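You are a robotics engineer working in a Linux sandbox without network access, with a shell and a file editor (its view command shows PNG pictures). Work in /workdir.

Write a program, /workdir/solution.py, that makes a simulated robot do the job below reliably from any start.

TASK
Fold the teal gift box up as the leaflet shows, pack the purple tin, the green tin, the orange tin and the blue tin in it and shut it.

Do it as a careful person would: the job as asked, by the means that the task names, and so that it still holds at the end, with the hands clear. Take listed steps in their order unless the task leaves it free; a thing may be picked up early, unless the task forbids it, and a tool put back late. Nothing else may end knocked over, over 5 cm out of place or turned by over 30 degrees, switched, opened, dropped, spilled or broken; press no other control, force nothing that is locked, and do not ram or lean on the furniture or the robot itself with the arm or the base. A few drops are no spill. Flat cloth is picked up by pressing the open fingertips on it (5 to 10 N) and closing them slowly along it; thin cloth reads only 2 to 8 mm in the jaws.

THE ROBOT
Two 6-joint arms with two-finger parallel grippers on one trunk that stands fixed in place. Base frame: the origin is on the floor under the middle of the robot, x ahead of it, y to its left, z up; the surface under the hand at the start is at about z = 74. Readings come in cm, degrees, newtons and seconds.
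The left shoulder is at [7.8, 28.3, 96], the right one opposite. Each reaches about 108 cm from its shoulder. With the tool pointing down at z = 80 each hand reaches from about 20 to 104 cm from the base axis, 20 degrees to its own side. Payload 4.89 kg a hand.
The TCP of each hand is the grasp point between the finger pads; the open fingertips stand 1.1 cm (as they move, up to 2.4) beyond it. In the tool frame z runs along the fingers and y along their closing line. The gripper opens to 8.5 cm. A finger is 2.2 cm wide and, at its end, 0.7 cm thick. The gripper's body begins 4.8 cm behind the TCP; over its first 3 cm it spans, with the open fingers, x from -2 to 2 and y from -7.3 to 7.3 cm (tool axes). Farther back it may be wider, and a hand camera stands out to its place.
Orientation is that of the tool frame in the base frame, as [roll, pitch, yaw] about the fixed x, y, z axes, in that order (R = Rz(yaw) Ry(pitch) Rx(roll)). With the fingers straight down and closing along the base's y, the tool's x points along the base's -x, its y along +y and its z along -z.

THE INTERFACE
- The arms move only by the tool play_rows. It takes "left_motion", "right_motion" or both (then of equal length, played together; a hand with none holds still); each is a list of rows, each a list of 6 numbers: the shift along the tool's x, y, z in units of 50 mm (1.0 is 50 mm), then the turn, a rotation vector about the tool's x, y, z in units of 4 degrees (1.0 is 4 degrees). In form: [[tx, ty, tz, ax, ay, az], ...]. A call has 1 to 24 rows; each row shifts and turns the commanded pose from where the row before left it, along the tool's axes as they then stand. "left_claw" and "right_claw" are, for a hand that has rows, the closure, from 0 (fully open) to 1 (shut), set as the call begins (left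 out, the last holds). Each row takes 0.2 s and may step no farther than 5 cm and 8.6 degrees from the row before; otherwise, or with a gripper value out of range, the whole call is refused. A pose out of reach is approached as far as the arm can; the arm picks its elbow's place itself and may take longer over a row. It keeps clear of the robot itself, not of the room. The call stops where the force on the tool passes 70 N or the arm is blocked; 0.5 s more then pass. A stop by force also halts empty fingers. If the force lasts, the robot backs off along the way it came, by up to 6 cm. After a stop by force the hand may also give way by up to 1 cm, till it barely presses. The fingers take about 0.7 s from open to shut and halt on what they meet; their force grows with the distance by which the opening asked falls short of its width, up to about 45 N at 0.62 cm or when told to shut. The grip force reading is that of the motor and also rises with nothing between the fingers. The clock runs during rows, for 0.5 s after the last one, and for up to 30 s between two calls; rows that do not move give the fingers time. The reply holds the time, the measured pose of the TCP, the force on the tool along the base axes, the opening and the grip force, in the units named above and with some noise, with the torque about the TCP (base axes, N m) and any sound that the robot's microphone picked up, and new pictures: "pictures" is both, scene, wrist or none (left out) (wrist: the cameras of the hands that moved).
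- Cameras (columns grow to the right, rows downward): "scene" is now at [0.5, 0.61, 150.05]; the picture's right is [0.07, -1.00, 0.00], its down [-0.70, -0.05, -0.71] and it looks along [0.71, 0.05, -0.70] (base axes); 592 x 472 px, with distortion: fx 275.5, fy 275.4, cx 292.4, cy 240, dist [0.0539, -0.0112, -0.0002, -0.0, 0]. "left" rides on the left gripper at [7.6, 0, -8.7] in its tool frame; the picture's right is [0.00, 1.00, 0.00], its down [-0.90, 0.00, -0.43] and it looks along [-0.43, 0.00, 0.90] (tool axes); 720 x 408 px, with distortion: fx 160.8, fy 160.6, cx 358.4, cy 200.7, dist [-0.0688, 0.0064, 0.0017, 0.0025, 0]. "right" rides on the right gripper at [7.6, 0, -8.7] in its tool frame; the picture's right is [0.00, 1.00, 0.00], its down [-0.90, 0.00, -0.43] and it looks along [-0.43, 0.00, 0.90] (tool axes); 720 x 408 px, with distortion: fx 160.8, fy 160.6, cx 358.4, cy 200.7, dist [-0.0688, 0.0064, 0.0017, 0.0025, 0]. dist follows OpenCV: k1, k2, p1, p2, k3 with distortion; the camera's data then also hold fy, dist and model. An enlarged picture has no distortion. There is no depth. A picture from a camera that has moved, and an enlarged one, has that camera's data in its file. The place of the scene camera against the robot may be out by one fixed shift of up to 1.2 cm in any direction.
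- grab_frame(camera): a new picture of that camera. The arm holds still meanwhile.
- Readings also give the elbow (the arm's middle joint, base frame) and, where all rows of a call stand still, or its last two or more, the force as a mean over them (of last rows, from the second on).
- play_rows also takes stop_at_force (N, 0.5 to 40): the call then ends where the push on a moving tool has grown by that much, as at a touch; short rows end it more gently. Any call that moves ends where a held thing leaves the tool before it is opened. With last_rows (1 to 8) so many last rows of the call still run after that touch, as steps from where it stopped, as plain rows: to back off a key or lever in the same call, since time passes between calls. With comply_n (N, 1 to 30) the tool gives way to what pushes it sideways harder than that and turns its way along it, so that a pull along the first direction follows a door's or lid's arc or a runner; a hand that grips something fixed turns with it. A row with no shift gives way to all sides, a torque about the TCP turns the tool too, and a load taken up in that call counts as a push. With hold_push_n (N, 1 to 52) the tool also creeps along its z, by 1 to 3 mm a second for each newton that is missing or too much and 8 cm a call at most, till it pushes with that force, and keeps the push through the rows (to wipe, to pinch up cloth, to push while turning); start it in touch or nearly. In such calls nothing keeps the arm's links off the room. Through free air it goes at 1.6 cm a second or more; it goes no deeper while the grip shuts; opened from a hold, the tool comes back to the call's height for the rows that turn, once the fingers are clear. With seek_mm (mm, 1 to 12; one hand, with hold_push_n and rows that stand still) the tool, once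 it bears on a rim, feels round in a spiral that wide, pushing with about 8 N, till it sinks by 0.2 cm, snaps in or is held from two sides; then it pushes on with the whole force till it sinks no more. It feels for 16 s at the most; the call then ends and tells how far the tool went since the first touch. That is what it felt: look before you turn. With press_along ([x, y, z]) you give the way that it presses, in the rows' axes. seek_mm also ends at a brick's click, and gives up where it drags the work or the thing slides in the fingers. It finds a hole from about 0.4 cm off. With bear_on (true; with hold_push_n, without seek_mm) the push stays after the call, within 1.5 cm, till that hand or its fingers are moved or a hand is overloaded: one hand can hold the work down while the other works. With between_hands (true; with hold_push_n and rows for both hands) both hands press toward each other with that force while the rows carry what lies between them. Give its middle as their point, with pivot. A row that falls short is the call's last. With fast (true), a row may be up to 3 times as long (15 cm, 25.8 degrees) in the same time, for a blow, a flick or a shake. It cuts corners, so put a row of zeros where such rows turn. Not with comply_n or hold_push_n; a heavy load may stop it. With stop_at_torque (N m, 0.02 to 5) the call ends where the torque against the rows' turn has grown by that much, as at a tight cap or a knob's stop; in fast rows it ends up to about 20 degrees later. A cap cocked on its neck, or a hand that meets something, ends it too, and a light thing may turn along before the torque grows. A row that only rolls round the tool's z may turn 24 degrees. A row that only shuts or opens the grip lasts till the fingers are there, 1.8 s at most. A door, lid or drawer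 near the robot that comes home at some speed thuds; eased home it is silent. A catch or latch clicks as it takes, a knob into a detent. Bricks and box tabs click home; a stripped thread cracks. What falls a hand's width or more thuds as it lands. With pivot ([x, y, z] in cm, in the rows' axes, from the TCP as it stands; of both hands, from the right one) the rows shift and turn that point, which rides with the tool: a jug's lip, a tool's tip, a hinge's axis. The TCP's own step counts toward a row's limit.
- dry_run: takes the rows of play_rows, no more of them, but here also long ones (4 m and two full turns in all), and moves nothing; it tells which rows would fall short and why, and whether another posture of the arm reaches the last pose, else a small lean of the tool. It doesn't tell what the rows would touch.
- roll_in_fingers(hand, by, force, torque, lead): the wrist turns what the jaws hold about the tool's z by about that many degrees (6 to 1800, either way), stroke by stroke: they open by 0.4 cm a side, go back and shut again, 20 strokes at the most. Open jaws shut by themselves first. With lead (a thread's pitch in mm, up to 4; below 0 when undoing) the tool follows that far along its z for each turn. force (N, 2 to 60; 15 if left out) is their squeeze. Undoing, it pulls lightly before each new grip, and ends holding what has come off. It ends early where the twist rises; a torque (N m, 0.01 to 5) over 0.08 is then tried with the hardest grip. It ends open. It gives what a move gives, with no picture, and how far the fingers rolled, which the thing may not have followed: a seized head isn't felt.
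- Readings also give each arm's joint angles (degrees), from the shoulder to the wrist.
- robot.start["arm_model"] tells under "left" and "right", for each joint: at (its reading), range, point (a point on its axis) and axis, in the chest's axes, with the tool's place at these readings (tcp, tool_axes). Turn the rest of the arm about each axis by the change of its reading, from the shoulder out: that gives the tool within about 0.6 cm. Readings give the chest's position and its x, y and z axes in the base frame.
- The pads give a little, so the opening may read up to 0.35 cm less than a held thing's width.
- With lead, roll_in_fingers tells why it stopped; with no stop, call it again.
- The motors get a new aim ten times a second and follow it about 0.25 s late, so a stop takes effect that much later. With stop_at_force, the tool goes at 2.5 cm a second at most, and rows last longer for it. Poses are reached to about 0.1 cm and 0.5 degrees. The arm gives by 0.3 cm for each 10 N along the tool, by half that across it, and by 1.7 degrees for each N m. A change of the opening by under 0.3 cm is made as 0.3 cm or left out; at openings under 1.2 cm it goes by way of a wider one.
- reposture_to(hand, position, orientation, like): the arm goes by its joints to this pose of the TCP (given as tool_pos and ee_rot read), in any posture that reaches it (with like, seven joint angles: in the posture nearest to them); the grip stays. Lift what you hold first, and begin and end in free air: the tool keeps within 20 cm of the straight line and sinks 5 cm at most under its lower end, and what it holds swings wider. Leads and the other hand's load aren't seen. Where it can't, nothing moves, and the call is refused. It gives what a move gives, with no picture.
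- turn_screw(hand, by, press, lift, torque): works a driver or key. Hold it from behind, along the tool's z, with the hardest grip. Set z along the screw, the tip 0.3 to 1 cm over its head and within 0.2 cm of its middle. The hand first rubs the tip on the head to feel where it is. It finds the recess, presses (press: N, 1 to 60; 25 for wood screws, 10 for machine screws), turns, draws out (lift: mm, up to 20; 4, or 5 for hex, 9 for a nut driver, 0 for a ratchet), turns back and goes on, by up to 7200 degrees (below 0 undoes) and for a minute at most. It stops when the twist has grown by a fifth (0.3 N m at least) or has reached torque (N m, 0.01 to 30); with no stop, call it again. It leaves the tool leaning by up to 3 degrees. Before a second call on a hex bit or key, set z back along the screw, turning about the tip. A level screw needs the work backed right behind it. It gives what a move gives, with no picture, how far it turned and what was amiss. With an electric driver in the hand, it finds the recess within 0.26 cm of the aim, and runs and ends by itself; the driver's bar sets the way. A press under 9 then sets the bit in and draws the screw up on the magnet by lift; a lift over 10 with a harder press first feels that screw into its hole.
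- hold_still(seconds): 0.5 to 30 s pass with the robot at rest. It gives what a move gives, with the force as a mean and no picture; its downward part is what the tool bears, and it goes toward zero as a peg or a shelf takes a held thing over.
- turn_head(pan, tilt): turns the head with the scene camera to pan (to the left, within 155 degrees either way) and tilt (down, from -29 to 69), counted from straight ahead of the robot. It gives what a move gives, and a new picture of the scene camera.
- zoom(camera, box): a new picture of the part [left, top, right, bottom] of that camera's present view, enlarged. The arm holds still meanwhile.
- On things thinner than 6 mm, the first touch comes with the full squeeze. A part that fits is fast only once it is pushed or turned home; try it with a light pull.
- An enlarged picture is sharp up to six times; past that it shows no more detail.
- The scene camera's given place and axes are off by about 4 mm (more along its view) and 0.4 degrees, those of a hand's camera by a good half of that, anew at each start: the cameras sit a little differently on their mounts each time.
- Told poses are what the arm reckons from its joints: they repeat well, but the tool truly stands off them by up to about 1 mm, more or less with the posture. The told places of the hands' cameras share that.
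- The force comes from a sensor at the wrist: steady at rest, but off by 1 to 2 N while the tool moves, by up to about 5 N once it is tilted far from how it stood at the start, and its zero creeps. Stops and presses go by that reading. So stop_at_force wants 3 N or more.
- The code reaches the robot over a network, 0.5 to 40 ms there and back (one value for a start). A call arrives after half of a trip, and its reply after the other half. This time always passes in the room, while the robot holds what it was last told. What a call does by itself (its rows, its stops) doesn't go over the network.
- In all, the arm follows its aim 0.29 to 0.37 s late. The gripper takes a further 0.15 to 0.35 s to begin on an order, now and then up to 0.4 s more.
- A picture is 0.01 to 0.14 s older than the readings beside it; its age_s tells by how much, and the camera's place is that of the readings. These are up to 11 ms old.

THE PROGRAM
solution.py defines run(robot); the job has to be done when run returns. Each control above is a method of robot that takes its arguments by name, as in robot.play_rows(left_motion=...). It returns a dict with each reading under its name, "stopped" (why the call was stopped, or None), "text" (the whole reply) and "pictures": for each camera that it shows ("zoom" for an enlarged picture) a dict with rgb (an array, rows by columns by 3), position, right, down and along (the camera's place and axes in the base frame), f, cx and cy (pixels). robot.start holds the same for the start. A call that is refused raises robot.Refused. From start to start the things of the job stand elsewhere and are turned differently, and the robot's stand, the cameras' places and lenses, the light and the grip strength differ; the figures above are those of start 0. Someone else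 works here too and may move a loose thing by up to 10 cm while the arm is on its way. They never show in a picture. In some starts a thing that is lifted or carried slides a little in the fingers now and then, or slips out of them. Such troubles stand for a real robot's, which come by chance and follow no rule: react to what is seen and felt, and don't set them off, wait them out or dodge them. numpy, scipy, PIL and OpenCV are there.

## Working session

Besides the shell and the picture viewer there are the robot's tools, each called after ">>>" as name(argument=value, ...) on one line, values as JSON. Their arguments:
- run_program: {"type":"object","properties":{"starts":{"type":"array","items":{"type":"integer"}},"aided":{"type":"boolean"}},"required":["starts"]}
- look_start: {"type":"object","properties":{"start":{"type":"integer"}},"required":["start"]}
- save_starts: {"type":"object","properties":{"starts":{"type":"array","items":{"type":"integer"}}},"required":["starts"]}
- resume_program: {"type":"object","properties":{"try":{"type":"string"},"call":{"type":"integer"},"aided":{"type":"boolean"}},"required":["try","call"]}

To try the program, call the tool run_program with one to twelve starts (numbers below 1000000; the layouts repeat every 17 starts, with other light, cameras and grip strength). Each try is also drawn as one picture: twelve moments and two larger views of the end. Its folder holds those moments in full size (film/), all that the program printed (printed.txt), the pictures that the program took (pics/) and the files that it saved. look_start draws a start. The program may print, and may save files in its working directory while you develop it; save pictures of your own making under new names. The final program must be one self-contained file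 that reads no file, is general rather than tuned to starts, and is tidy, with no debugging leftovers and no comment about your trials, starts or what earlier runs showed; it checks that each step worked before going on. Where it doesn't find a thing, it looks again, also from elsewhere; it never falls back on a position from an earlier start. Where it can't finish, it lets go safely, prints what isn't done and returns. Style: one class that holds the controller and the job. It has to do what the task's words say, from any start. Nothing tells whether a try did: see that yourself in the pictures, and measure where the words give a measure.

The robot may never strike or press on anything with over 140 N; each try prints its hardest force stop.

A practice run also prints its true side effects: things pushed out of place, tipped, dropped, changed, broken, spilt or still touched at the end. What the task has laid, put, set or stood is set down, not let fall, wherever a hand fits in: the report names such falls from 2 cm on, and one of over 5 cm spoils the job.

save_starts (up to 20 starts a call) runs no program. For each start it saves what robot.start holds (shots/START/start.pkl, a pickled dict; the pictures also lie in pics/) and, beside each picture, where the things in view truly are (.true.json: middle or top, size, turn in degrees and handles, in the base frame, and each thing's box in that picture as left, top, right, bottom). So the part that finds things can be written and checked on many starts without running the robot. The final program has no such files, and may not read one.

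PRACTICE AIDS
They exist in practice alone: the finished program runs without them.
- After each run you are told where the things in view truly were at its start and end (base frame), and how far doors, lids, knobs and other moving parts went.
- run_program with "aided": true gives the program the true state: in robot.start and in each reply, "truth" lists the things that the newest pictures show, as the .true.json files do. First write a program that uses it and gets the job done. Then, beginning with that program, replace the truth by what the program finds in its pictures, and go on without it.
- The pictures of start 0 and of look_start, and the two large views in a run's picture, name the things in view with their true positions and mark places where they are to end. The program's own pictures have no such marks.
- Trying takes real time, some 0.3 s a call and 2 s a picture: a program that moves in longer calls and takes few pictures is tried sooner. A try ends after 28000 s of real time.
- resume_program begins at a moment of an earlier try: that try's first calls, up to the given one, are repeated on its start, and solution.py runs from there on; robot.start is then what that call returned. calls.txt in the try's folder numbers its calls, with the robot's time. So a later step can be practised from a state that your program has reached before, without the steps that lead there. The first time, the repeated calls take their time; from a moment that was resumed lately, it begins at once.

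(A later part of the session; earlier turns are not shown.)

```bash
cd /workdir/dev; cat p1.py
```

```text
"""Fold a mailer-style gift box from its flat blank, pack four tins in it and shut it.

Lengths are in cm, angles in degrees, forces in N. The box frame has its origin on the table
under the middle of the box's floor, y toward the lid, x across and away from the robot, z up.
"""
import re
from contextlib import suppress

import cv2
import numpy as np
from scipy.optimize import least_squares
from scipy.spatial.transform import Rotation

HANDS = ('left', 'right')
X, Y, UP = np.eye(3)
FULL_OPENING, PAD_HALF_WIDTH, PAD_THICKNESS = 8.53, 1.1, 0.7
ARM_STIFFNESS = 21.0
SHOULDERS = {'left': np.array([6.0, 42.0, 0.0]), 'right': np.array([6.0, -42.0, 0.0])}
# Balls (x, y, z from the fingertips in tool axes, radius) that hold a hand opened for a tin.
HAND_SHAPE = [(0, 4.1, -1, 1.3), (0, -4.1, -1, 1.3), (0, 5.3, -8, 2.2), (0, -5.3, -8, 2.2),
              (0, 0, -14, 5), (7.6, 0, -11.5, 3.5)]

CARD, WALL_HEIGHT = 0.27, 4.62
WORK_DEPTH = 14.7
TIN_RADIUS, TIN_HEIGHT = 2.3, 2.2
TIN_HUES = {'purple': 280, 'green': 115, 'orange': 27, 'blue': 218}
SLOTS = [(x, y) for x in (-3.2, 3.2) for y in (-3.0, 3.4)]
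NEAR, FAR = -1, 1
SIDE_NAMES = {NEAR: 'near', FAR: 'far'}


def blank_panels():
    """name -> (parent, point on the hinge, way out from the hinge, outline) in the flat blank."""
    def across(y0, half0, y1, half1):
        return [(-half0, y0), (half0, y0), (half1, y1), (-half1, y1)]

    panels = {
        'floor': (None, (0, 0), (0, 1), across(-8.65, 8.1, 8.65, 8.1)),
        'front wall': ('floor', (0, -8.65), (0, -1), across(-8.65, 8.3, -13.0, 8.3)),
        'wall top': ('front wall', (0, -13.0), (0, -1), across(-13.0, 7.9, -13.6, 7.9)),
        'inner wall': ('wall top', (0, -13.6), (0, -1), across(-13.6, 7.9, -17.8, 7.6)),
        'back wall': ('floor', (0, 8.65), (0, 1), across(8.65, 8.2, 13.0, 8.2)),
        'lid': ('back wall', (0, 13.0), (0, 1), across(13.0, 7.75, 29.25, 7.75)),
        'flap': ('lid', (0, 29.25), (0, 1), across(29.25, 7.2, 32.65, 6.1)),
    }
    outlines = {
        'side': [(8.1, -8.4), (12.45, -8.4), (12.45, 8.4), (8.1, 8.4)],
        'front ear': [(8.45, -8.4), (8.45, -13.9), (11.3, -13.9), (12.3, -11.95), (12.3, -8.4)],
        'back ear': [(8.45, 8.4), (12.3, 8.4), (12.3, 11.35), (11.2, 13.3), (8.45, 13.3)],
        'wing': [(7.75, 13.45), (9.2, 14.2), (10.3, 15.55), (11.2, 17.35), (11.2, 27.1), (7.75, 28.5)],
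    }
    for s, word in SIDE_NAMES.items():
        for part, parent, hinge, out in (('side', 'floor', (8.1 * s, 0), (s, 0)),
                                         ('front ear', f'{word} side', (0, -8.4), (0, -1)),
                                         ('back ear', f'{word} side', (0, 8.4), (0, 1)),
                                         ('wing', 'lid', (7.75 * s, 0), (s, 0))):
            panels[f'{word} {part}'] = (parent, hinge, out, [(s * x, y) for x, y in outlines[part]])
    return panels


def outline_samples(name, spacing=0.5):
    """Points along a panel's outline, their outward normals, and whether each lies on a cut edge."""
    corners = np.array(PANELS[name][3], float)
    hinges = [p[1:3] for key, p in PANELS.items() if p[0] and name in (key, p[0])]
    points, normals, cut = [], [], []
    for a, b in zip(corners, np.roll(corners, -1, axis=0)):
        length = np.linalg.norm(b - a)
        normal = np.array([b[1] - a[1], a[0] - b[0]]) / length
        normal *= np.sign(normal @ (a - corners.mean(axis=0)))
        creased = any(abs((a - at) @ out) + abs((b - at) @ out) < 0.01 for at, out in hinges)
        count = max(1, int(length / spacing))
        for share in (np.arange(count) + 0.5) / count:
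            points.append([*(a + share * (b - a)), 0])
            normals.append([*normal, 0])
            cut.append(not creased)
    return np.array(points), np.array(normals), np.array(cut)


PANELS = blank_panels()
SAMPLES = {name: outline_samples(name) for name in PANELS}


def sin(degrees):
    return np.sin(np.radians(degrees))


def cos(degrees):
    return np.cos(np.radians(degrees))


def unit(vector):
    return np.asarray(vector, float) / np.linalg.norm(vector)


def level(heading):
    """The level direction that many degrees left of straight ahead."""
    return np.array([cos(heading), sin(heading), 0.0])


def heading_of(vector):
    return float(np.degrees(np.arctan2(vector[1], vector[0])))


def wrap(degrees):
    return (degrees + 180) % 360 - 180


def turned(vector):
    """The matrix of a rotation vector in degrees."""
    return cv2.Rodrigues(np.radians(np.asarray(vector, float)))[0]


def tool_axes(along, camera_side):
    """The tool's axes for fingers that point `along`, with the hand camera toward `camera_side`."""
    z = unit(along)
    x = unit(camera_side - z * (z @ camera_side))
    return np.column_stack([x, np.cross(z, x), z])


def leaning(toward, degrees):
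    """The way that the fingers point when the wrist leans from upright toward a level direction."""
    return -UP * cos(degrees) - np.asarray(toward) * sin(degrees)


def in_steps(start, goals, step, turn):
    """Fill in a list of {hand: pose} so that no step is longer, or turns more, than given."""
    filled = []
    for goal in goals:
        spins = {hand: Rotation.from_matrix(axes @ start[hand][1].T).as_rotvec(degrees=True)
                 for hand, (_, axes) in goal.items()}
        count = max(max(np.linalg.norm(position - start[hand][0]) / step, np.linalg.norm(spins[hand]) / turn)
                    for hand, (position, _) in goal.items())
        count = max(1, int(np.ceil(count - 1e-6)))
        for share in np.arange(1, count + 1) / count:
            filled.append({hand: (start[hand][0] + share * (position - start[hand][0]),
                                  turned(share * spins[hand]) @ start[hand][1])
                           for hand, (position, _) in goal.items()})
        start = goal
    return filled


def as_rows(poses):
    """The rows of play_rows that lead from each pose of the TCP to the next."""
    return [[*(axes.T @ (next_position - position) / 5).tolist(),
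             *(Rotation.from_matrix(axes.T @ next_axes).as_rotvec(degrees=True) / 4).tolist()]
            for (position, axes), (next_position, next_axes) in zip(poses, poses[1:])]


def finger_reach(opening):
    """How far the fingertips stand beyond the TCP."""
    return float(np.interp(opening, [0, 2.12, 4.23, 6.44, 8.53], [2.36, 2.38, 2.19, 1.77, 1.1]))


def place_panels(pose, folds, table, mirror):
    """name -> (matrix, offset) that take a panel's points in the flat blank to the base frame."""
    lid_way = level(pose[2])
    axes = np.column_stack([mirror * np.cross(lid_way, UP), lid_way, UP])
    placed = {'floor': (axes, np.array([pose[0], pose[1], table + CARD / 2]))}
    for name, (parent, hinge, out, _) in PANELS.items():
        if parent:
            matrix, offset = placed[parent]
            fold = turned(np.array([out[1], -out[0], 0]) * folds[name])
            hinge = np.array([*hinge, 0])
            placed[name] = (matrix @ fold, offset + matrix @ (hinge - fold @ hinge))
    return placed


def blank_clearance(pose, point):
    """How far a point lies outside the flat blank."""
    flat = np.array([(point[:2] - pose[:2]) @ level(pose[2] + way)[:2] for way in (-90, 0)] + [0])
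    return min(((flat - points) * normals).sum(axis=1).max() for points, normals, _ in SAMPLES.values())


def slope(out, angle):
    """For a panel raised by an angle: the way from its hinge to its edge, and the way that its back faces."""
    return out * cos(angle) + UP * sin(angle), out * sin(angle) - UP * cos(angle)


def beside(hinge, out, angle, length, overlap=1.2):
    """Where shut, upright fingertips stand to hold a panel at an angle with their narrow side."""
    along, behind = slope(out, angle)
    touch = along * length - UP * overlap if angle <= 90 else along * (length - overlap)
    return hinge + touch + behind * CARD / 2 + out * PAD_HALF_WIDTH


def on_tin(place, axes):
    """Where the fingertips stand to grip a tin at a place."""
    return place + 1.3 * UP + 0.7 * axes[:, 2]


def remounted(view, fix):
    """A picture whose camera is shifted by fix[:3] and turned by fix[3:], along its own axes."""
    return {**view, 'position': view['position'] + fix[:3] @ view['axes'], 'axes': turned(fix[3:]) @ view['axes']}


def project(view, points):
    """The pixels at which a picture shows points of the base frame."""
    seen = (np.asarray(points, float) - view['position']) @ view['axes'].T
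    depth = np.maximum(seen[..., 2], 0.2 * np.linalg.norm(seen, axis=-1))
    x, y = seen[..., 0] / depth, seen[..., 1] / depth
    k1, k2, p1, p2, k3 = view.get('dist', (0, 0, 0, 0, 0))
    r2 = x * x + y * y
    gain = 1 + r2 * (k1 + r2 * (k2 + r2 * k3))
    u = x * gain + 2 * p1 * x * y + p2 * (r2 + 2 * x * x)
    v = y * gain + 2 * p2 * x * y + p1 * (r2 + 2 * y * y)
    return np.stack([view['cx'] + view['f'] * u, view['cy'] + view.get('fy', view['f']) * v], axis=-1)


def sample(image, pixels):
    pixels = pixels.astype(np.float32)
    return cv2.remap(image, pixels[..., 0], pixels[..., 1], cv2.INTER_LINEAR, borderValue=0)


def plane_grid(middle, half, height, cell):
    """Base-frame points of a level grid; rows go along x and columns along y."""
    steps = np.arange(-half, half + cell / 2, cell)
    x, y = np.meshgrid(middle[0] + steps, middle[1] + steps, indexing='ij')
    return np.stack([x, y, np.full_like(x, height)], axis=-1)


def teal_and_light(rgb):
    """How far green exceeds red (made up for where it is overexposed), and the brightness."""
    red, green = rgb[..., 0].astype(np.float32), rgb[..., 1].astype(np.float32)
    green = np.where((green > 249) & (red < 228), np.maximum(green, 1.55 * red), green)
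    return green - red, green + red + 20


def teal_mask(rgb):
    teal, light = teal_and_light(rgb)
    return (teal > 0.13 * light) & (rgb[..., 2] > 0.7 * rgb[..., 1]) & (rgb[..., 2] < 1.2 * rgb[..., 1])


def covered(placed, eye, points, but, ahead_only):
    """Which sight lines from the eye to the points meet a panel (ahead of the point, if so asked)."""
    hit = np.zeros(len(points), bool)
    for name, (matrix, offset) in placed.items():
        start, rays = (eye - offset) @ matrix, (points - eye) @ matrix
        share = -start[2] / np.where(abs(rays[:, 2]) < 1e-9, 1e-9, rays[:, 2])
        edge, normals, _ = SAMPLES[name]
        beyond = ((start + share[:, None] * rays) @ normals.T - (edge * normals).sum(axis=1)).max(axis=1)
        inside = (beyond < 0.08) & (but != name)
        hit |= inside & (share < 1) if ahead_only else inside
    return hit


def expected_edges(view, placed):
    """The outline points at which a picture should pass from teal to something else."""
    eye = view['position']
    names, flat, rims, insides, outsides, tan = [], [], [], [], [], []
    for name, (matrix, offset) in placed.items():
        points, normals, cut = SAMPLES[name]
        facing = (eye - offset) @ matrix[:, 2]
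        face = points + [0, 0, np.sign(facing) * CARD / 2]
        rim, outward = face @ matrix.T + offset, normals @ matrix.T
        to_eye = (eye - rim) / np.linalg.norm(eye - rim, axis=1)[:, None]
        slant = abs(to_eye @ matrix[:, 2])
        keep = slant > 0.2
        names += [name] * keep.sum()
        flat.append(face[keep])
        rims.append(rim[keep])
        insides.append((rim - 0.4 * outward)[keep])
        outsides.append((rim + 0.45 * outward)[keep])
        tan.append((cut & ((outward * to_eye).sum(axis=1) > 0.45) & (outward[:, 2] > 0.3))[keep])
    names = np.array(names)
    flat, rims, insides, outsides, tan = map(np.concatenate, (flat, rims, insides, outsides, tan))
    keep = ~covered(placed, eye, insides, names, True) & ~covered(placed, eye, outsides, names, True)
    keep &= tan | ~covered(placed, eye, outsides, names, False)
    pixels = project(view, rims)
    keep &= (pixels > 4).all(axis=1) & (pixels < np.array(view['rgb'].shape[1::-1]) - 5).all(axis=1)
    names, flat, rims, outsides, pixels, tan = (part[keep] for part in (names, flat, rims, outsides, pixels, tan))
    faces = np.array([placed[name][0][:, 2] for name in names]).reshape(-1, 3)
    along = project(view, rims + np.cross(faces, outsides - rims)) - pixels
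    normals = along[:, ::-1] * [1, -1] / np.linalg.norm(along, axis=1)[:, None]
    room = ((project(view, outsides) - pixels) * normals).sum(axis=1)
    return {'names': names, 'flat': flat, 'rims': rims, 'tan': tan, 'pixels': pixels,
            'normals': normals * np.sign(room)[:, None], 'size': np.linalg.norm(rims - eye, axis=1) / view['f']}


def find_edges(view, edges, reach):
    """For each expected edge, how many pixels out the teal really ends (NaN: not within reach)."""
    if not len(edges['names']):
        return np.zeros(0)
    limit = np.maximum(reach / edges['size'], 1.5)[:, None]
    steps = np.arange(-int(limit.max()) - 4, int(limit.max()) + 5)
    strips = sample(view['rgb'], edges['pixels'][:, None] + edges['normals'][:, None] * steps[:, None])
    teal, light = teal_and_light(strips)
    fall = teal[:, 1:-3] - teal[:, 3:-1]
    steps = steps[2:-2]
    purity = teal / light
    ends = (purity[:, :-4] > 0.13) & (np.minimum(purity[:, 3:-1], purity[:, 4:]) < 0.6 * purity[:, :-4])
    score = ends * fall / light[:, :-4]
    peak = (fall >= np.roll(fall, 1, axis=1)) & (fall > np.roll(fall, -1, axis=1)) & (abs(steps) <= limit)
    best = (score * peak * (1 - 0.5 * abs(steps) / limit)).argmax(axis=1).clip(1, len(steps) - 2)
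    rows = np.arange(len(best))
    before, at, after = (fall[rows, best + k] for k in (-1, 0, 1))
    shift = np.clip(0.5 * (after - before) / np.maximum(2 * at - before - after, 1e-6), -0.5, 0.5)
    return np.where((score * peak)[rows, best] > 0.06, steps[best] + shift, np.nan)


def fit_edges(scenes, spread, reaches=(1.0, 0.6, 0.35, 0.35)):
    """The change of some unknowns that best lays the box's outline on the pictures.

    scenes(change) gives a list of (picture, placed panels); spread is the likely size of each change.
    """
    spread = np.asarray(spread, float)
    change = np.zeros(len(spread))
    for reach in reaches:
        matches = []
        for view, placed in scenes(change):
            edges = expected_edges(view, placed)
            out = find_edges(view, edges, reach)
            edges['pixels'] = edges['pixels'] + edges['normals'] * out[:, None]
            matches.append({key: value[np.isfinite(out)] for key, value in edges.items()})

        def misfit(trial):
            errors = [trial / spread * 0.15]
            for (view, placed), match in zip(scenes(trial), matches):
                points = np.zeros_like(match['flat'])
                for name, (matrix, offset) in placed.items():
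                    own = match['names'] == name
                    points[own] = match['flat'][own] @ matrix.T + offset
                off = ((project(view, points) - match['pixels']) * match['normals']).sum(axis=1)
                errors.append(off * match['size'])
            return np.concatenate(errors)

        change = least_squares(misfit, change, loss='cauchy', f_scale=reach / 3, x_scale=spread,
                               max_nfev=8).x
    return change


def count_edges(view, placed, reach=0.22):
    """How many of the expected edges a picture shows, and how many it lacks though no arm can hide them."""
    edges = expected_edges(view, placed)
    if not len(edges['names']):
        return 0, 0
    out = find_edges(view, edges, reach)
    beyond = edges['pixels'] + edges['normals'] * (np.nan_to_num(out) + 0.4 / edges['size'])[:, None]
    found = np.isfinite(out) & (edges['tan'] | ~teal_mask(sample(view['rgb'], beyond[None])[0]))
    rays = edges['rims'] - view['position']
    rays /= np.linalg.norm(rays, axis=1)[:, None]
    lacking = ~found
    for middle, radius in view.get('arms', ()):
        lacking &= np.linalg.norm(np.cross(rays, middle - view['position']), axis=1) > radius
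    return found.sum(), lacking.sum()


def edge_support(view, placed):
    found, lacking = count_edges(view, placed)
    return found / (found + lacking + 25)


def match_silhouette(view, folds, table, mirror, middle, half, headings):
    """The rough pose [x, y, heading] at which the box best covers the teal in a picture."""
    cell, size = 0.5, 42
    grid = plane_grid(middle, half + size, table + CARD, cell)
    teal = sample(teal_mask(view['rgb']).astype(np.float32), project(view, grid))
    eye, span = view['position'], int(2 * size / cell) + 1
    best = (-np.inf, None)
    for heading in headings:
        shape = np.zeros((span, span), np.uint8)
        for name, (matrix, offset) in place_panels([*middle[:2], heading], folds, table, mirror).items():
            corners = np.pad(np.array(PANELS[name][3]), ((0, 0), (0, 1))) @ matrix.T + offset
            shadow = eye + (corners - eye) * ((table + CARD - eye[2]) / (corners[:, 2] - eye[2]))[:, None]
            cells = (shadow[:, :2] - middle[:2] + size) / cell
            cv2.fillPoly(shape, [np.round(cells[:, ::-1] * 16).astype(np.int32)], 1, shift=4)
        template = 3.0 * shape - 2.0 * cv2.dilate(shape, np.ones((9, 9), np.uint8))
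        scores = cv2.matchTemplate(teal, template.astype(np.float32), cv2.TM_CCORR) / shape.sum()
        row, column = np.unravel_index(scores.argmax(), scores.shape)
        if scores.max() > best[0]:
            best = (scores.max(), [middle[0] - half + row * cell, middle[1] - half + column * cell, heading])
    return np.array(best[1]), best[0]


def find_table_edge(view, middle, table):
    """The table's front edge near a point on it: (level direction onto the table, offset along it)."""
    light = np.log(view['rgb'].astype(np.float32).mean(axis=2) + 10)
    teal = cv2.dilate(teal_mask(view['rgb']).astype(np.float32), np.ones((3, 3)))
    backs, runs = np.arange(7, 36, 0.2), np.arange(-44, 44.1, 1.0)

    def contrast(heading):
        points = (np.array([*middle[:2], table]) - backs[:, None, None] * level(heading)
                  + runs[None, :, None] * level(heading + 90))
        pixels = project(view, points)
        seen, hidden = sample(light, pixels), sample(teal, pixels) > 0
        steps = np.clip(seen[:-8] - seen[8:], -0.3, 0.8) * ~(hidden[:-8] | hidden[8:])
        scores = steps.mean(axis=1)
        top = max(0, scores.argmax() - 4)
        weights = np.maximum(scores[top:top + 9] - 0.7 * scores.max(), 0) + 1e-9
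        return scores.max(), heading, np.average(backs[4:-4][top:top + 9], weights=weights)

    rough = max(contrast(heading) for heading in np.arange(-66, 67, 1.5))[1]
    score, heading, back = max(contrast(rough + more) for more in np.arange(-1.5, 1.6, 0.25))
    if score < 0.1:
        return None
    return level(heading), level(heading)[:2] @ middle[:2] - back


def colour_mask(rgb, colour):
    hue, saturation, value = np.moveaxis(cv2.cvtColor(rgb.astype(np.float32) / 255, cv2.COLOR_RGB2HSV), -1, 0)
    width, least = {'orange': (15, 0.58), 'blue': (20, 0.38)}.get(colour, (32, 0.27))
    return ((abs(wrap(hue - TIN_HUES[colour])) < width) & (saturation > least) & (value > 0.08)).astype(np.float32)


def find_tin(view, colour, ground, middle, half):
    """Where a tin stands at height `ground`, within `half` of a point: (place, how well it matches)."""
    top, eye, cell = ground + TIN_HEIGHT, view['position'], 0.125
    mask = colour_mask(view['rgb'], colour)
    grid = plane_grid(middle, half, top, 0.4)
    amount = cv2.blur(sample(mask, project(view, grid)), (11, 11))
    best = (None, 0.0)
    for _ in range(4):
        if amount.max() < 0.06:
            break
        spot = grid[np.unravel_index(amount.argmax(), amount.shape)]
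        amount[np.linalg.norm(grid - spot, axis=-1) < 4.5] = 0
        pixels = project(view, plane_grid(spot, 11, top, cell))
        coloured, grey = sample(mask, pixels), sample(view['rgb'], pixels).min(axis=2).astype(np.float32)
        around = np.median(grey)
        white = np.clip((grey - around) / max(grey.max() - around, 20), 0, 1)
        offsets = plane_grid((0, 0), 6, 0, cell)[..., :2]
        foot = (eye - spot)[:2] * TIN_HEIGHT / (eye[2] - ground)
        from_top = np.linalg.norm(offsets, axis=-1)
        from_body = np.min([np.linalg.norm(offsets - foot * s, axis=-1) for s in np.linspace(0, 1, 7)], axis=0)
        label, body = from_top < 1.5, (from_body < TIN_RADIUS) & (from_top > 1.9)
        outside = (from_body > TIN_RADIUS + 0.1) & (from_body < TIN_RADIUS + 1.0)

        def mean(image, part):
            return cv2.matchTemplate(image, (part / part.sum()).astype(np.float32), cv2.TM_CCORR)

        scores = (mean(np.maximum(coloured, white * 0.5), body) + 0.5 * mean(white - coloured, label)
                  - mean(coloured + 0.5 * white, outside)) / 1.5
        scores *= np.minimum(1, mean(coloured, body) / 0.25)
        if scores.max() > best[1]:
            row, column = np.unravel_index(scores.argmax(), scores.shape)
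            best = (np.array([spot[0] - 5 + row * cell, spot[1] - 5 + column * cell, ground]), float(scores.max()))
    return best


def find_labels(view, grid):
    """The points of a grid over the teal tray at which the white tops of tins lie."""
    red, green, _ = np.moveaxis(sample(view['rgb'], project(view, grid)).astype(np.float32), -1, 0)
    white = ((red > 0.8 * green) & (green > 0.9 * np.median(green))).astype(np.float32)
    amount = cv2.GaussianBlur(white, (0, 0), 1.1 / np.linalg.norm(grid[0, 1] - grid[0, 0]))
    places = []
    while amount.max() > 0.5:
        places.append(grid[np.unravel_index(amount.argmax(), amount.shape)])
        amount[np.linalg.norm(grid - places[-1], axis=-1) < 4] = 0
    return places
```

```bash
cd /workdir/dev; cat p2.py
```

```text
class GiftBoxJob:
    """The controller of both arms and the job itself."""

    def __init__(self, robot):
        self.robot = robot
        self.now = robot.start
        self.aim = {hand: self.tool_pose(hand) for hand in HANDS}
        self.opening = {hand: self.now[f'{hand}_width'] for hand in HANDS}
        self.holding_down = {}
        self.scene = None
        self.scene_fix = np.zeros(6)
        self.table = 74.0
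        self.edge = None
        self.pose = None
        self.mirror = 1
        self.lid_hand, self.front_hand = HANDS
        self.folds = dict.fromkeys(PANELS, 0.0)
        self.tins = {}
        self.packed = set()
        self.carried = {}
        self.clicks = 0

    # ---------------------------------------------------------------- moving

    def tool_pose(self, hand):
        axes = Rotation.from_euler('xyz', self.now[f'{hand}_ee_rot'], degrees=True).as_matrix()
        return np.array(self.now[f'{hand}_tool_pos'], float), axes

    def tip(self, hand):
        """Where the point between the fingertips is, in the base frame."""
        position, axes = self.tool_pose(hand)
        return position + axes[:, 2] * finger_reach(self.opening[hand])

    def force(self, hand):
        """The force on a hand, along the box's axes."""
        return np.array(self.now.get(f'{hand}_mean force', self.now[f'{hand}_ft_force'])) @ self.box_axes()

    def box_axes(self):
        lid_way = level(self.pose[2])
        return np.column_stack([self.mirror * np.cross(lid_way, UP), lid_way, UP])

    def to_base(self, point):
        return np.array([*self.pose[:2], self.table]) + self.box_axes() @ point

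    def to_box(self, point):
        return (point - np.array([*self.pose[:2], self.table])) @ self.box_axes()

    def depth(self, point):
        """How far behind the table's edge a point lies."""
        return point[:2] @ self.edge[0][:2] - self.edge[1]

    def finger(self, tip, along=-UP, camera=-X):
        """A pose of the fingertips, given in the box frame."""
        axes = self.box_axes()
        return self.to_base(tip), tool_axes(axes @ along, axes @ camera)

    def own_end(self, hand):
        return Y if hand == self.lid_hand else -Y

    def play(self, **arguments):
        self.now = self.robot.play_rows(**arguments)
        self.clicks += ' '.join(re.findall(r'heard:.*', self.now['text'])).count('click')
        return self.now['stopped']

    def move(self, paths, opening=None, step=4.5, turn=8.0, rest=0, carrying=False, **options):
        """Lead fingertips through poses (hand -> list). False if a touch or a lost load ended it."""
        self.opening.update(dict.fromkeys(paths, opening) if opening is not None else {})
        options.update({f'{hand}_claw': 1 - opening / FULL_OPENING for hand in paths if opening is not None})
        ahead = [{hand: (tip - axes[:, 2] * finger_reach(self.opening[hand]), axes)
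                  for hand, (tip, axes) in zip(paths, poses)} for poses in zip(*paths.values())]
        ahead += ahead[-1:] * rest
        for _ in range(30):
            ahead = in_steps(self.aim, ahead, step, turn)
            batch = ahead[:24]
            rows = {f'{hand}_motion': as_rows([self.aim[hand]] + [poses[hand] for poses in batch]) for hand in paths}
            stopped = self.play(**rows, **options)
            if stopped or 'out of reach' in self.now['text']:
                self.aim.update({hand: self.tool_pose(hand) for hand in (HANDS if stopped else paths)})
                if stopped and ('as much as was asked' in stopped or carrying and 'left the tool' in stopped):
                    return False
                reason = stopped or 'a pose is out of reach'
                for hand, push in self.holding_down.items():
                    self.bear(hand, push)
                if 'left the tool' not in reason:
                    raise RuntimeError(reason)
                row = re.search(r'row (\d+)', stopped)
                ahead = ahead[min(int(row.group(1)), len(batch)) - 1 if row else 0:]
                continue
            self.aim.update(batch[-1])
            ahead = ahead[24:]
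            if not ahead:
                return True
        raise RuntimeError('a move is stopped again and again')

    def go(self, hand, *poses, **options):
        return self.move({hand: list(poses)}, **options)

    def aimed_tip(self, hand):
        position, axes = self.aim[hand]
        return position + axes[:, 2] * finger_reach(self.opening[hand]), axes

    def shift(self, hand, by, **options):
        tip, axes = self.aimed_tip(hand)
        return self.go(hand, (tip + by, axes), **options)

    def over(self, hand, pose, height):
        """The poses that lead up to a height, across (clear of the back of the table), and down to a pose."""
        def raised(tip, axes):
            return np.array([*tip[:2], max(tip[2], self.table + height)]), axes

        def drawn_in(tip, axes):
            return tip - (max(0, self.depth(tip) - 30) * self.edge[0] if self.edge else 0), axes

        start, end = raised(*self.aimed_tip(hand)), raised(*pose)
        return [start, drawn_in(*start), drawn_in(*end), end, pose]

    def travel(self, hand, pose, height=8, rest=1, **options):
        """Go through free air to a pose, and reckon further moves from where the hand has truly come to rest."""
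        arrived = self.go(hand, *self.over(hand, pose, height), rest=rest, **options)
        self.aim[hand] = self.tool_pose(hand)
        return arrived

    def touch_down(self, hand, depth, **options):
        """Lower a hand slowly until it bears on something. False if it doesn't."""
        return not self.shift(hand, -UP * depth, step=0.2, stop_at_force=4, **options)

    def wait(self, seconds):
        self.now = self.robot.hold_still(seconds=seconds)

    def bear(self, hand, push):
        down = self.aim[hand][1].T @ -UP
        self.play(**{f'{hand}_motion': [[0.0] * 6] * 6}, hold_push_n=push, bear_on=True, press_along=down.tolist())

    def descend(self, hand, pose, height, opening):
        """Travel to above a pose, and come down to it feeling for anything in the way."""
        self.travel(hand, self.over(hand, pose, height)[-2], height, opening=opening)
        if not self.go(hand, pose, rest=2, stop_at_force=12):
            raise RuntimeError(f'the {hand} hand meets something on its way down')

    def hold_down(self, hand, x, y, push, lean=35, z=CARD):
        """Pin the box to the table with a hand that leans toward its own end, and see that it is the right spot."""
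        own = self.own_end(hand)
        spot = np.array([x, y, z + 0.15]) + PAD_HALF_WIDTH * (UP * sin(lean) - own * cos(lean))
        self.release(hand)
        self.descend(hand, self.finger(spot, leaning(own, lean), own), 9, 4.5)
        free = self.force(hand)
        self.bear(hand, push)
        self.holding_down[hand] = push
        if (self.force(hand) - free)[2] < 0.5 * push:
            raise RuntimeError('the holding hand bears on nothing')
        self.look()
        if np.linalg.norm(self.to_box(self.tip(hand)) - spot) > 1.5:
            raise RuntimeError('the box has been moved')

    def release(self, hand):
        if self.holding_down.pop(hand, None):
            self.aim[hand] = self.tool_pose(hand)
            self.shift(hand, UP * 4, rest=1)
            self.aim[hand] = self.tool_pose(hand)

    def stand_by(self, hand, height=10):
        """Take a hand out of the scene camera's view, beyond its own end of the box."""
        self.release(hand)
        self.travel(hand, self.finger((-3, 42 if hand == self.lid_hand else -29, height + 2)), height)

    def park(self, *hands):
        for hand in hands:
            self.release(hand)
        rests = {hand: (np.array([42, 58 if hand == 'left' else -58, self.table + 28]), tool_axes(-UP, -X))
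                 for hand in hands}
        if any(np.linalg.norm(self.tip(hand) - rests[hand][0]) > 1 for hand in hands):
            self.move({hand: self.over(hand, pose, 20) for hand, pose in rests.items()})

    # ---------------------------------------------------------------- seeing

    def picture(self, reply, fix=None):
        view = dict(next(iter(reply['pictures'].values())))
        view['position'] = np.array(view['position'], float)
        view['axes'] = np.array([view['right'], view['down'], view['along']], float)
        return view if fix is None else remounted(view, fix)

    def turn_head(self, pan, tilt):
        self.now = self.robot.turn_head(pan=pan, tilt=tilt)
        self.scene = self.picture(self.now)

    def zoom(self, camera, whole, points, fix=None):
        """An enlarged picture of the part of a camera's view `whole` that holds these points."""
        pixels = project(whole if fix is None else remounted(whole, fix), points)
        size = np.array(whole['rgb'].shape[1::-1])
        half = size / 2 * np.clip((np.ptp(pixels, axis=0) / size).max(), 1 / 8, 1)
        middle = np.clip((pixels.min(axis=0) + pixels.max(axis=0)) / 2, half, size - half)
        box = [int(value) for value in (*(middle - half), *(middle + half))]
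        return self.picture(self.robot.zoom(camera=camera, box=box), fix)

    def placed(self, pose=None, folds=None):
        return place_panels(self.pose if pose is None else pose, folds or self.folds, self.table, self.mirror)

    def outline(self, guess=None):
        """Points along the edges of all panels, in the base frame."""
        placed = self.placed(folds={**self.folds, **(guess or {})})
        return np.concatenate([SAMPLES[name][0] @ matrix.T + offset for name, (matrix, offset) in placed.items()])

    def view_box(self, margin=3, guesses=()):
        outline = np.concatenate([self.outline(guess)[::3] for guess in (None, *guesses[::5])])
        points = np.concatenate([outline + margin * way for way in (X, -X, Y, -Y, 2 * UP)])
        return {**self.zoom('scene', self.scene, points, self.scene_fix), 'arms': self.arm_balls()}

    def arm_balls(self):
        """Balls (middle, radius) that hold the hands and forearms."""
        balls = []
        for hand in HANDS:
            tip, axes = self.tip(hand), self.tool_pose(hand)[1]
            balls += [(tip - axes[:, 2] * back, min(3 + 0.6 * back, 8)) for back in range(0, 28, 3)]
            balls.append((tip + axes @ HAND_SHAPE[-1][:3], 3))
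            balls += [(middle, 12) for middle in np.linspace(tip - 33 * axes[:, 2], self.now[f'{hand}_elbow'], 8)]
        return balls

    def fit_box(self, view, reaches=(1.2, 0.7, 0.4, 0.35)):
        """Fit the box's pose, and the folds that are neither flat nor locked square, to a picture."""
        bent = [name for name, angle in self.folds.items() if angle not in (0, 90)]

        def folds(change):
            return {**self.folds, **{name: self.folds[name] + more for name, more in zip(bent, change[3:])}}

        change = fit_edges(lambda c: [(view, self.placed(self.pose + c[:3], folds(c)))],
                           [2, 2, 4] + [1.5] * len(bent), reaches)
        self.pose, self.folds = self.pose + change[:3], folds(change)
        return edge_support(view, self.placed())

    def agreement(self, view, guess, reach):
        """How well a picture agrees with the model, if some folds stand as guessed."""
        found, lacking = count_edges(view, self.placed(folds={**self.folds, **guess}), reach)
        return found - 0.7 * lacking

    def gauge(self, view, name):
        """Set a fold to the angle at which the model agrees best with a picture."""
        angles = np.arange(0, 115, 3.0)
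        scores = [self.agreement(view, {name: angle}, 0.22) - 0.04 * abs(angle - self.folds[name]) for angle in angles]
        self.folds[name] = angles[np.convolve(np.pad(scores, 1, 'edge'), [1, 2, 1], 'valid').argmax()]

    def look(self, *unsure, guesses=(), astray=False):
        """Find the box's pose anew. Measure the folds named, and choose among guesses at linked folds."""
        pose, folds, fits = self.pose, self.folds, []
        for margin in (3, 14, 25)[astray:]:
            self.pose, self.folds = pose, dict(folds)
            view = self.view_box(margin, guesses)
            if margin > 3:
                self.pose, _ = match_silhouette(view, folds, self.table, self.mirror, pose, margin,
                                                pose[2] + np.arange(-2 * margin, 2 * margin + 1, 2))
                view = self.view_box(3, guesses)
            support = self.fit_box(view)
            if guesses:
                self.folds.update(max(guesses, key=lambda guess: self.agreement(view, guess, 0.55)))
                support = self.fit_box(view)
            if unsure:
                for name in unsure:
                    self.gauge(view, name)
                support = self.fit_box(view, (0.5, 0.35))
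            fits.append((support, margin, self.pose, self.folds, view))
            if support > 0.7:
                break
        support, _, self.pose, self.folds, view = max(fits)
        if support < 0.45:
            self.pose, self.folds = pose, folds
            raise RuntimeError("the box isn't seen")
        return view

    def survey(self):
        """Find the blank and the table's edge, and share out the work between the hands."""
        self.park(*HANDS)
        for pan, tilt in ((0, 45), (35, 45), (-35, 45), (0, 30), (0, 60)):
            self.turn_head(pan, tilt)
            self.pose, score = match_silhouette(self.scene, self.folds, self.table, self.mirror,
                                                level(pan) * 75, 40, np.arange(0, 360, 4))
            if score > 0.65:
                break
        else:
            raise RuntimeError("the blank isn't seen")
        self.fit_box(self.view_box(), (2.0, 1.2, 0.7))
        self.calibrate()
        self.scene = self.picture(self.robot.grab_frame(camera='scene'))
        self.edge = find_table_edge(remounted(self.scene, self.scene_fix), self.pose, self.table)
        if self.edge is None:
            raise RuntimeError("the table's edge isn't seen")
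        self.mirror = 1 if np.cross(level(self.pose[2]), UP) @ self.edge[0] > 0 else -1
        self.lid_hand, self.front_hand = HANDS[::self.mirror]

    def calibrate(self):
        """Feel the table's height, and correct the scene camera by a hand camera's views of the blank."""
        hand = 'left' if self.pose[1] > 0 else 'right'
        middle = self.to_base((0, 0, 0))
        self.travel(hand, (middle + UP * 2.5, tool_axes(-UP, -X)), 16, opening=0)
        if not self.touch_down(hand, 5):
            raise RuntimeError("the table isn't felt")
        self.shift(hand, -0.4 * UP, step=0.2, rest=2)
        self.table = self.tip(hand)[2] - CARD
        views = []
        for side, along in ((Y, 5), (Y, -9), (-Y, 0)):
            tip = np.array([middle[0] - 3, middle[1] + along, self.table + 13])
            if side[1] < 0:
                self.go(hand, (tip, tool_axes(-UP, -X)))
            self.travel(hand, (tip, tool_axes(-UP, side)), 6)
            views.append(self.picture(self.robot.grab_frame(camera=hand)))
        self.go(hand, (tip, tool_axes(-UP, -X)))
        self.park(hand)
        scene = self.view_box()
        self.pose, _ = match_silhouette(scene, self.folds, self.table, self.mirror, self.pose, 12,
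                                        self.pose[2] + np.arange(-30, 31, 2))

        def scenes(change):
            placed = self.placed(self.pose + change[:3])
            return [(remounted(scene, change[3:9]), placed)] + [(remounted(v, change[9:]), placed) for v in views]

        change = fit_edges(scenes, [3, 3, 4] + [0.8] * 3 + [0.4] * 3 + [0.25] * 6, (3, 2, 1, 0.6, 0.35, 0.35))
        if min(edge_support(*pair) for pair in scenes(change)) < 0.35:
            raise RuntimeError("the cameras disagree about the blank")
        self.pose, self.scene_fix = self.pose + change[:3], self.scene_fix + change[3:9]
```

```bash
cd /workdir/dev; cat p3.py
```

```text
    # ---------------------------------------------------------------- tins

    def close_up(self, camera, middle, half):
        """An enlarged picture of a square of the table."""
        corners = plane_grid(middle, half, self.table, half).reshape(-1, 3)
        if camera == 'scene':
            return self.zoom(camera, self.scene, corners, self.scene_fix)
        return self.zoom(camera, self.picture(self.robot.grab_frame(camera=camera)), corners)

    def in_tray(self, point):
        return (abs(self.to_box(point)[:2]) < 8.5).all()

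    def look_in_tray(self):
        """Find the packed tins anew. Gives the places of any others that stand in the tray."""
        grid = self.to_base((0, 0, 0)) + plane_grid((0, 0), 7.5, CARD + TIN_HEIGHT, 0.1) @ self.box_axes().T
        places = [top - TIN_HEIGHT * UP for top in find_labels(self.look(), grid)]
        for colour in sorted(self.packed):
            places.sort(key=lambda place: np.linalg.norm(place - self.tins[colour]))
            if places:
                self.tins[colour] = places.pop(0)
            else:
                self.packed.remove(colour)
        return places

    def look_for_tin(self, colour):
        """Find a tin on the table: where it last stood, else all over, at last with the hands' cameras."""
        along = np.cross(UP, self.edge[0])
        middle = self.to_base((0, 8, 0))
        middle += self.edge[0] * (21 - self.depth(middle))
        looks = [('scene', self.tins[colour], 14)] if colour in self.tins else []
        looks += [('scene', middle + along * side, 25) for side in (36, -36, 0)]
        looks += [('left' if side > 0 else 'right', middle + along * side, 20) for side in (10, -10, 35, -35)]
        best, best_score = None, 0.25
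        for camera, spot, half in looks:
            if camera != 'scene':
                if best is not None:
                    break
                self.travel(camera, (spot - 8 * self.edge[0] + 24 * UP, tool_axes(-UP, -X)), 20)
            place, score = find_tin(self.close_up(camera, spot, half), colour, self.table, spot, half)
            if camera != 'scene':
                self.park(camera)
            if score > best_score and 0 < self.depth(place) < 55 and not (self.packed and self.in_tray(place)):
                best, best_score = place, score
            if best_score > 0.45:
                break
        if best is None:
            raise RuntimeError(f"the {colour} tin isn't seen")
        self.tins[colour] = best
        return best

    def grip_axes(self, hand, colour, place, lean):
        """The turn of a hand at a tin's place that keeps it clearest of the box and the other tins."""
        rim = [TIN_RADIUS * level(heading) + TIN_HEIGHT * UP for heading in range(0, 360, 30)]
        things = np.concatenate([self.outline()] + [other + rim for key, other in self.tins.items() if key != colour])
        home = heading_of(SHOULDERS[hand] - place)

        def rating(turn):
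            side = level(home + turn)
            axes = tool_axes(leaning(side, lean), side)
            gaps = [2.5]
            for *part, radius in HAND_SHAPE:
                middle = place + axes @ part
                high = things[things[:, 2] > middle[2] - radius]
                gaps.extend(np.linalg.norm((high - middle)[:, :2], axis=1) - radius)
            return min(gaps) - abs(turn) / 100, turn, axes

        widest = 90 if np.linalg.norm((SHOULDERS[hand] - place)[:2]) < 90 else 45
        return max(map(rating, range(-widest, widest + 1, 15)))[2]

    def holds_tin(self, hand):
        return self.opening[hand] < 4.2 and abs(self.now[f'{hand}_width'] - 2 * TIN_RADIUS) < 0.35

    def pick_tin(self, colour):
        """Grip a tin and raise it a little. Gives the hand and its lean, or None if the tin wasn't caught."""
        place = self.tins[colour]
        hand = 'left' if place[1] > 0 else 'right'
        lean = 15 if np.linalg.norm((SHOULDERS[hand] - place)[:2]) < 95 else 35
        for _ in range(3):
            axes = self.grip_axes(hand, colour, place, lean)
            self.travel(hand, (on_tin(place, axes) + 7 * UP, axes), 16 if place is self.tins[colour] else 7, opening=7)
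            seen, score = place, 1
            if place[2] == self.table:
                seen, score = find_tin(self.close_up(hand, place, 9), colour, self.table, place, 9)
            if score < 0.25:
                break
            moved, place = np.linalg.norm(seen - place), seen
            if moved > 1.5:
                continue
            self.tins[colour] = place
            grip = on_tin(place, axes)
            wide = grip - axes[:, 2] * (finger_reach(4.1) - finger_reach(7))
            self.go(hand, (wide + 3 * UP, axes))
            if self.go(hand, (wide, axes), stop_at_force=12):
                self.go(hand, (grip, axes), opening=4.1, rest=4)
                self.carried[hand] = place
                if self.holds_tin(hand) and self.shift(hand, 1.5 * UP, carrying=True) and self.holds_tin(hand):
                    return hand, lean
                self.shift(hand, 0, opening=7, rest=3)
            break
        self.park(hand)
        return None

    def set_tin_down(self, hand, place, axes):
        """Lower a held tin until it stands, and let go. False if it is lost, or finds nothing to stand on."""
        grip = on_tin(place, axes)
        if not (self.go(hand, (grip + 2.6 * UP, axes), carrying=True, rest=1) and self.holds_tin(hand)):
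            return False
        if not (self.touch_down(hand, 3.6, carrying=True) and self.holds_tin(hand) and self.tip(hand)[2] < grip[2] + 1.7):
            return False
        self.shift(hand, 0, opening=5.6, rest=4)
        self.shift(hand, 6 * UP, step=2)
        return True

    def in_the_way(self, point):
        """Whether a tin there would hinder sliding the blank to its working place, or folding it."""
        way = self.way_to_go()
        return (blank_clearance(self.pose + way, point) < 6.3
                or min(blank_clearance(self.pose + share * way, point) for share in np.arange(0.2, 1, 0.1)) < 3.5)

    def free_spots(self, hand, colour):
        """Places on the table, out of the way, where a hand can stand a tin; the best come first."""
        goal = self.pose + self.way_to_go()
        spots = [np.array([*goal[:2], self.table]) + self.edge[0] * x + level(goal[2]) * y
                 for x in range(-6, 15, 2) for y in range(-44, 58, 2)]
        spots = [spot for spot in spots if np.linalg.norm((spot - SHOULDERS[hand])[:2]) < 88
                 and all(np.linalg.norm(spot - other) > 8.5 for key, other in self.tins.items() if key != colour)
                 and blank_clearance(self.pose, spot) > 6 and blank_clearance(goal, spot) > 7.5
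                 and not self.in_the_way(spot)]
        middle = np.array([*goal[:2], self.table]) + 7 * level(goal[2])
        return sorted(spots, key=lambda spot: np.linalg.norm(spot - self.tins[colour])
                      + 2 * abs((spot - middle) @ level(goal[2])))

    def set_aside(self, colour, hand, lean):
        """Stand a held tin on a free spot."""
        spots = self.free_spots(hand, colour)
        while spots and self.holds_tin(hand):
            spot = spots[0]
            axes = self.grip_axes(hand, colour, spot, lean)
            self.tins[colour] = spot
            if (self.travel(hand, (on_tin(spot, axes) + 3.5 * UP, axes), 4, carrying=True)
                    and self.set_tin_down(hand, spot, axes)):
                break
            spots = [other for other in spots if np.linalg.norm(other - spot) > 10]
        else:
            if self.holds_tin(hand):
                raise RuntimeError(f'there is no room for the {colour} tin')
        self.park(hand)

    def clear_the_way(self):
        """Set aside the tins that stand too near the blank's path or its working place. Gives their colours."""
        hindering = [colour for colour in TIN_HUES if self.in_the_way(self.look_for_tin(colour))]
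        for colour in hindering:
            held = self.pick_tin(colour)
            if held:
                self.set_aside(colour, *held)
        return hindering

    # ---------------------------------------------------------------- sliding the blank

    def way_to_go(self):
        """From the box's pose to the one at which both hands reach all of it: along the table's edge."""
        inward, offset = self.edge
        y = -7.0 * self.mirror
        goal = [(offset + WORK_DEPTH - inward[1] * y) / inward[0], y, heading_of(self.mirror * np.cross(UP, inward))]
        way = goal - self.pose
        return np.array([*way[:2], wrap(way[2])])

    def sliding_spot(self, places):
        """The first of some places along the blank where a finger has the table under it."""
        for y in places:
            x = np.clip(WORK_DEPTH - self.depth(self.to_base((0, y, 0))), -3, 4)
            if self.depth(self.to_base((x, y, 0))) > 2.5:
                break
        return x, y

    def slide_blank(self, way):
        """Slide the blank some of the way under two fingertips, which go further as they slip on it."""
        start, way = self.pose, way * (1.25, 1.25, 1.4)
        length = np.linalg.norm(way[:2]) + 0.42 * abs(way[2])
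        shares = np.linspace(0, min(1, 12 / length), int(min(length, 12) / 0.7) + 2)
        flat = not any(self.folds.values())
        spots = {self.front_hand: self.sliding_spot((-11, -5) if flat else (-3,)),
                 self.lid_hand: self.sliding_spot((26, 21, 16) if flat else (21, 16))}

        def fingers(shares, z):
            paths = {hand: [] for hand in spots}
            for share in shares:
                self.pose = start + share * way
                for hand, spot in spots.items():
                    paths[hand].append(self.finger((*spot, z)))
            return paths

        pressing = CARD - 6 / ARM_STIFFNESS
        self.move({hand: self.over(hand, path[0], 8) for hand, path in fingers([0], 6).items()}, opening=0)
        if self.move(fingers([0], 1.2), stop_at_force=12):
            self.move(fingers([0], pressing), step=0.6, rest=1)
            with suppress(RuntimeError):
                self.move(fingers(shares[1:], pressing))
        self.park(*HANDS)
        self.look(astray=True)

    def bring_to_work(self, slack):
        """Bring the box within some slack of its working place, with no tin in the way."""
        for _ in range(15):
            way = self.way_to_go()
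            if abs(self.depth(self.to_base((0, 23, 0))) - self.depth(self.pose) - 0.45) < 2.1 * slack:
                way[2] = 0
            there = not way[2] and abs(self.depth(self.pose) - WORK_DEPTH) < slack and np.linalg.norm(way) < 5 * slack
            if there and self.holding_down:
                return
            self.park(*HANDS)
            if self.clear_the_way():
                self.look()
            elif there:
                return
            else:
                self.slide_blank(way)
        raise RuntimeError("the blank doesn't slide to its working place")
```

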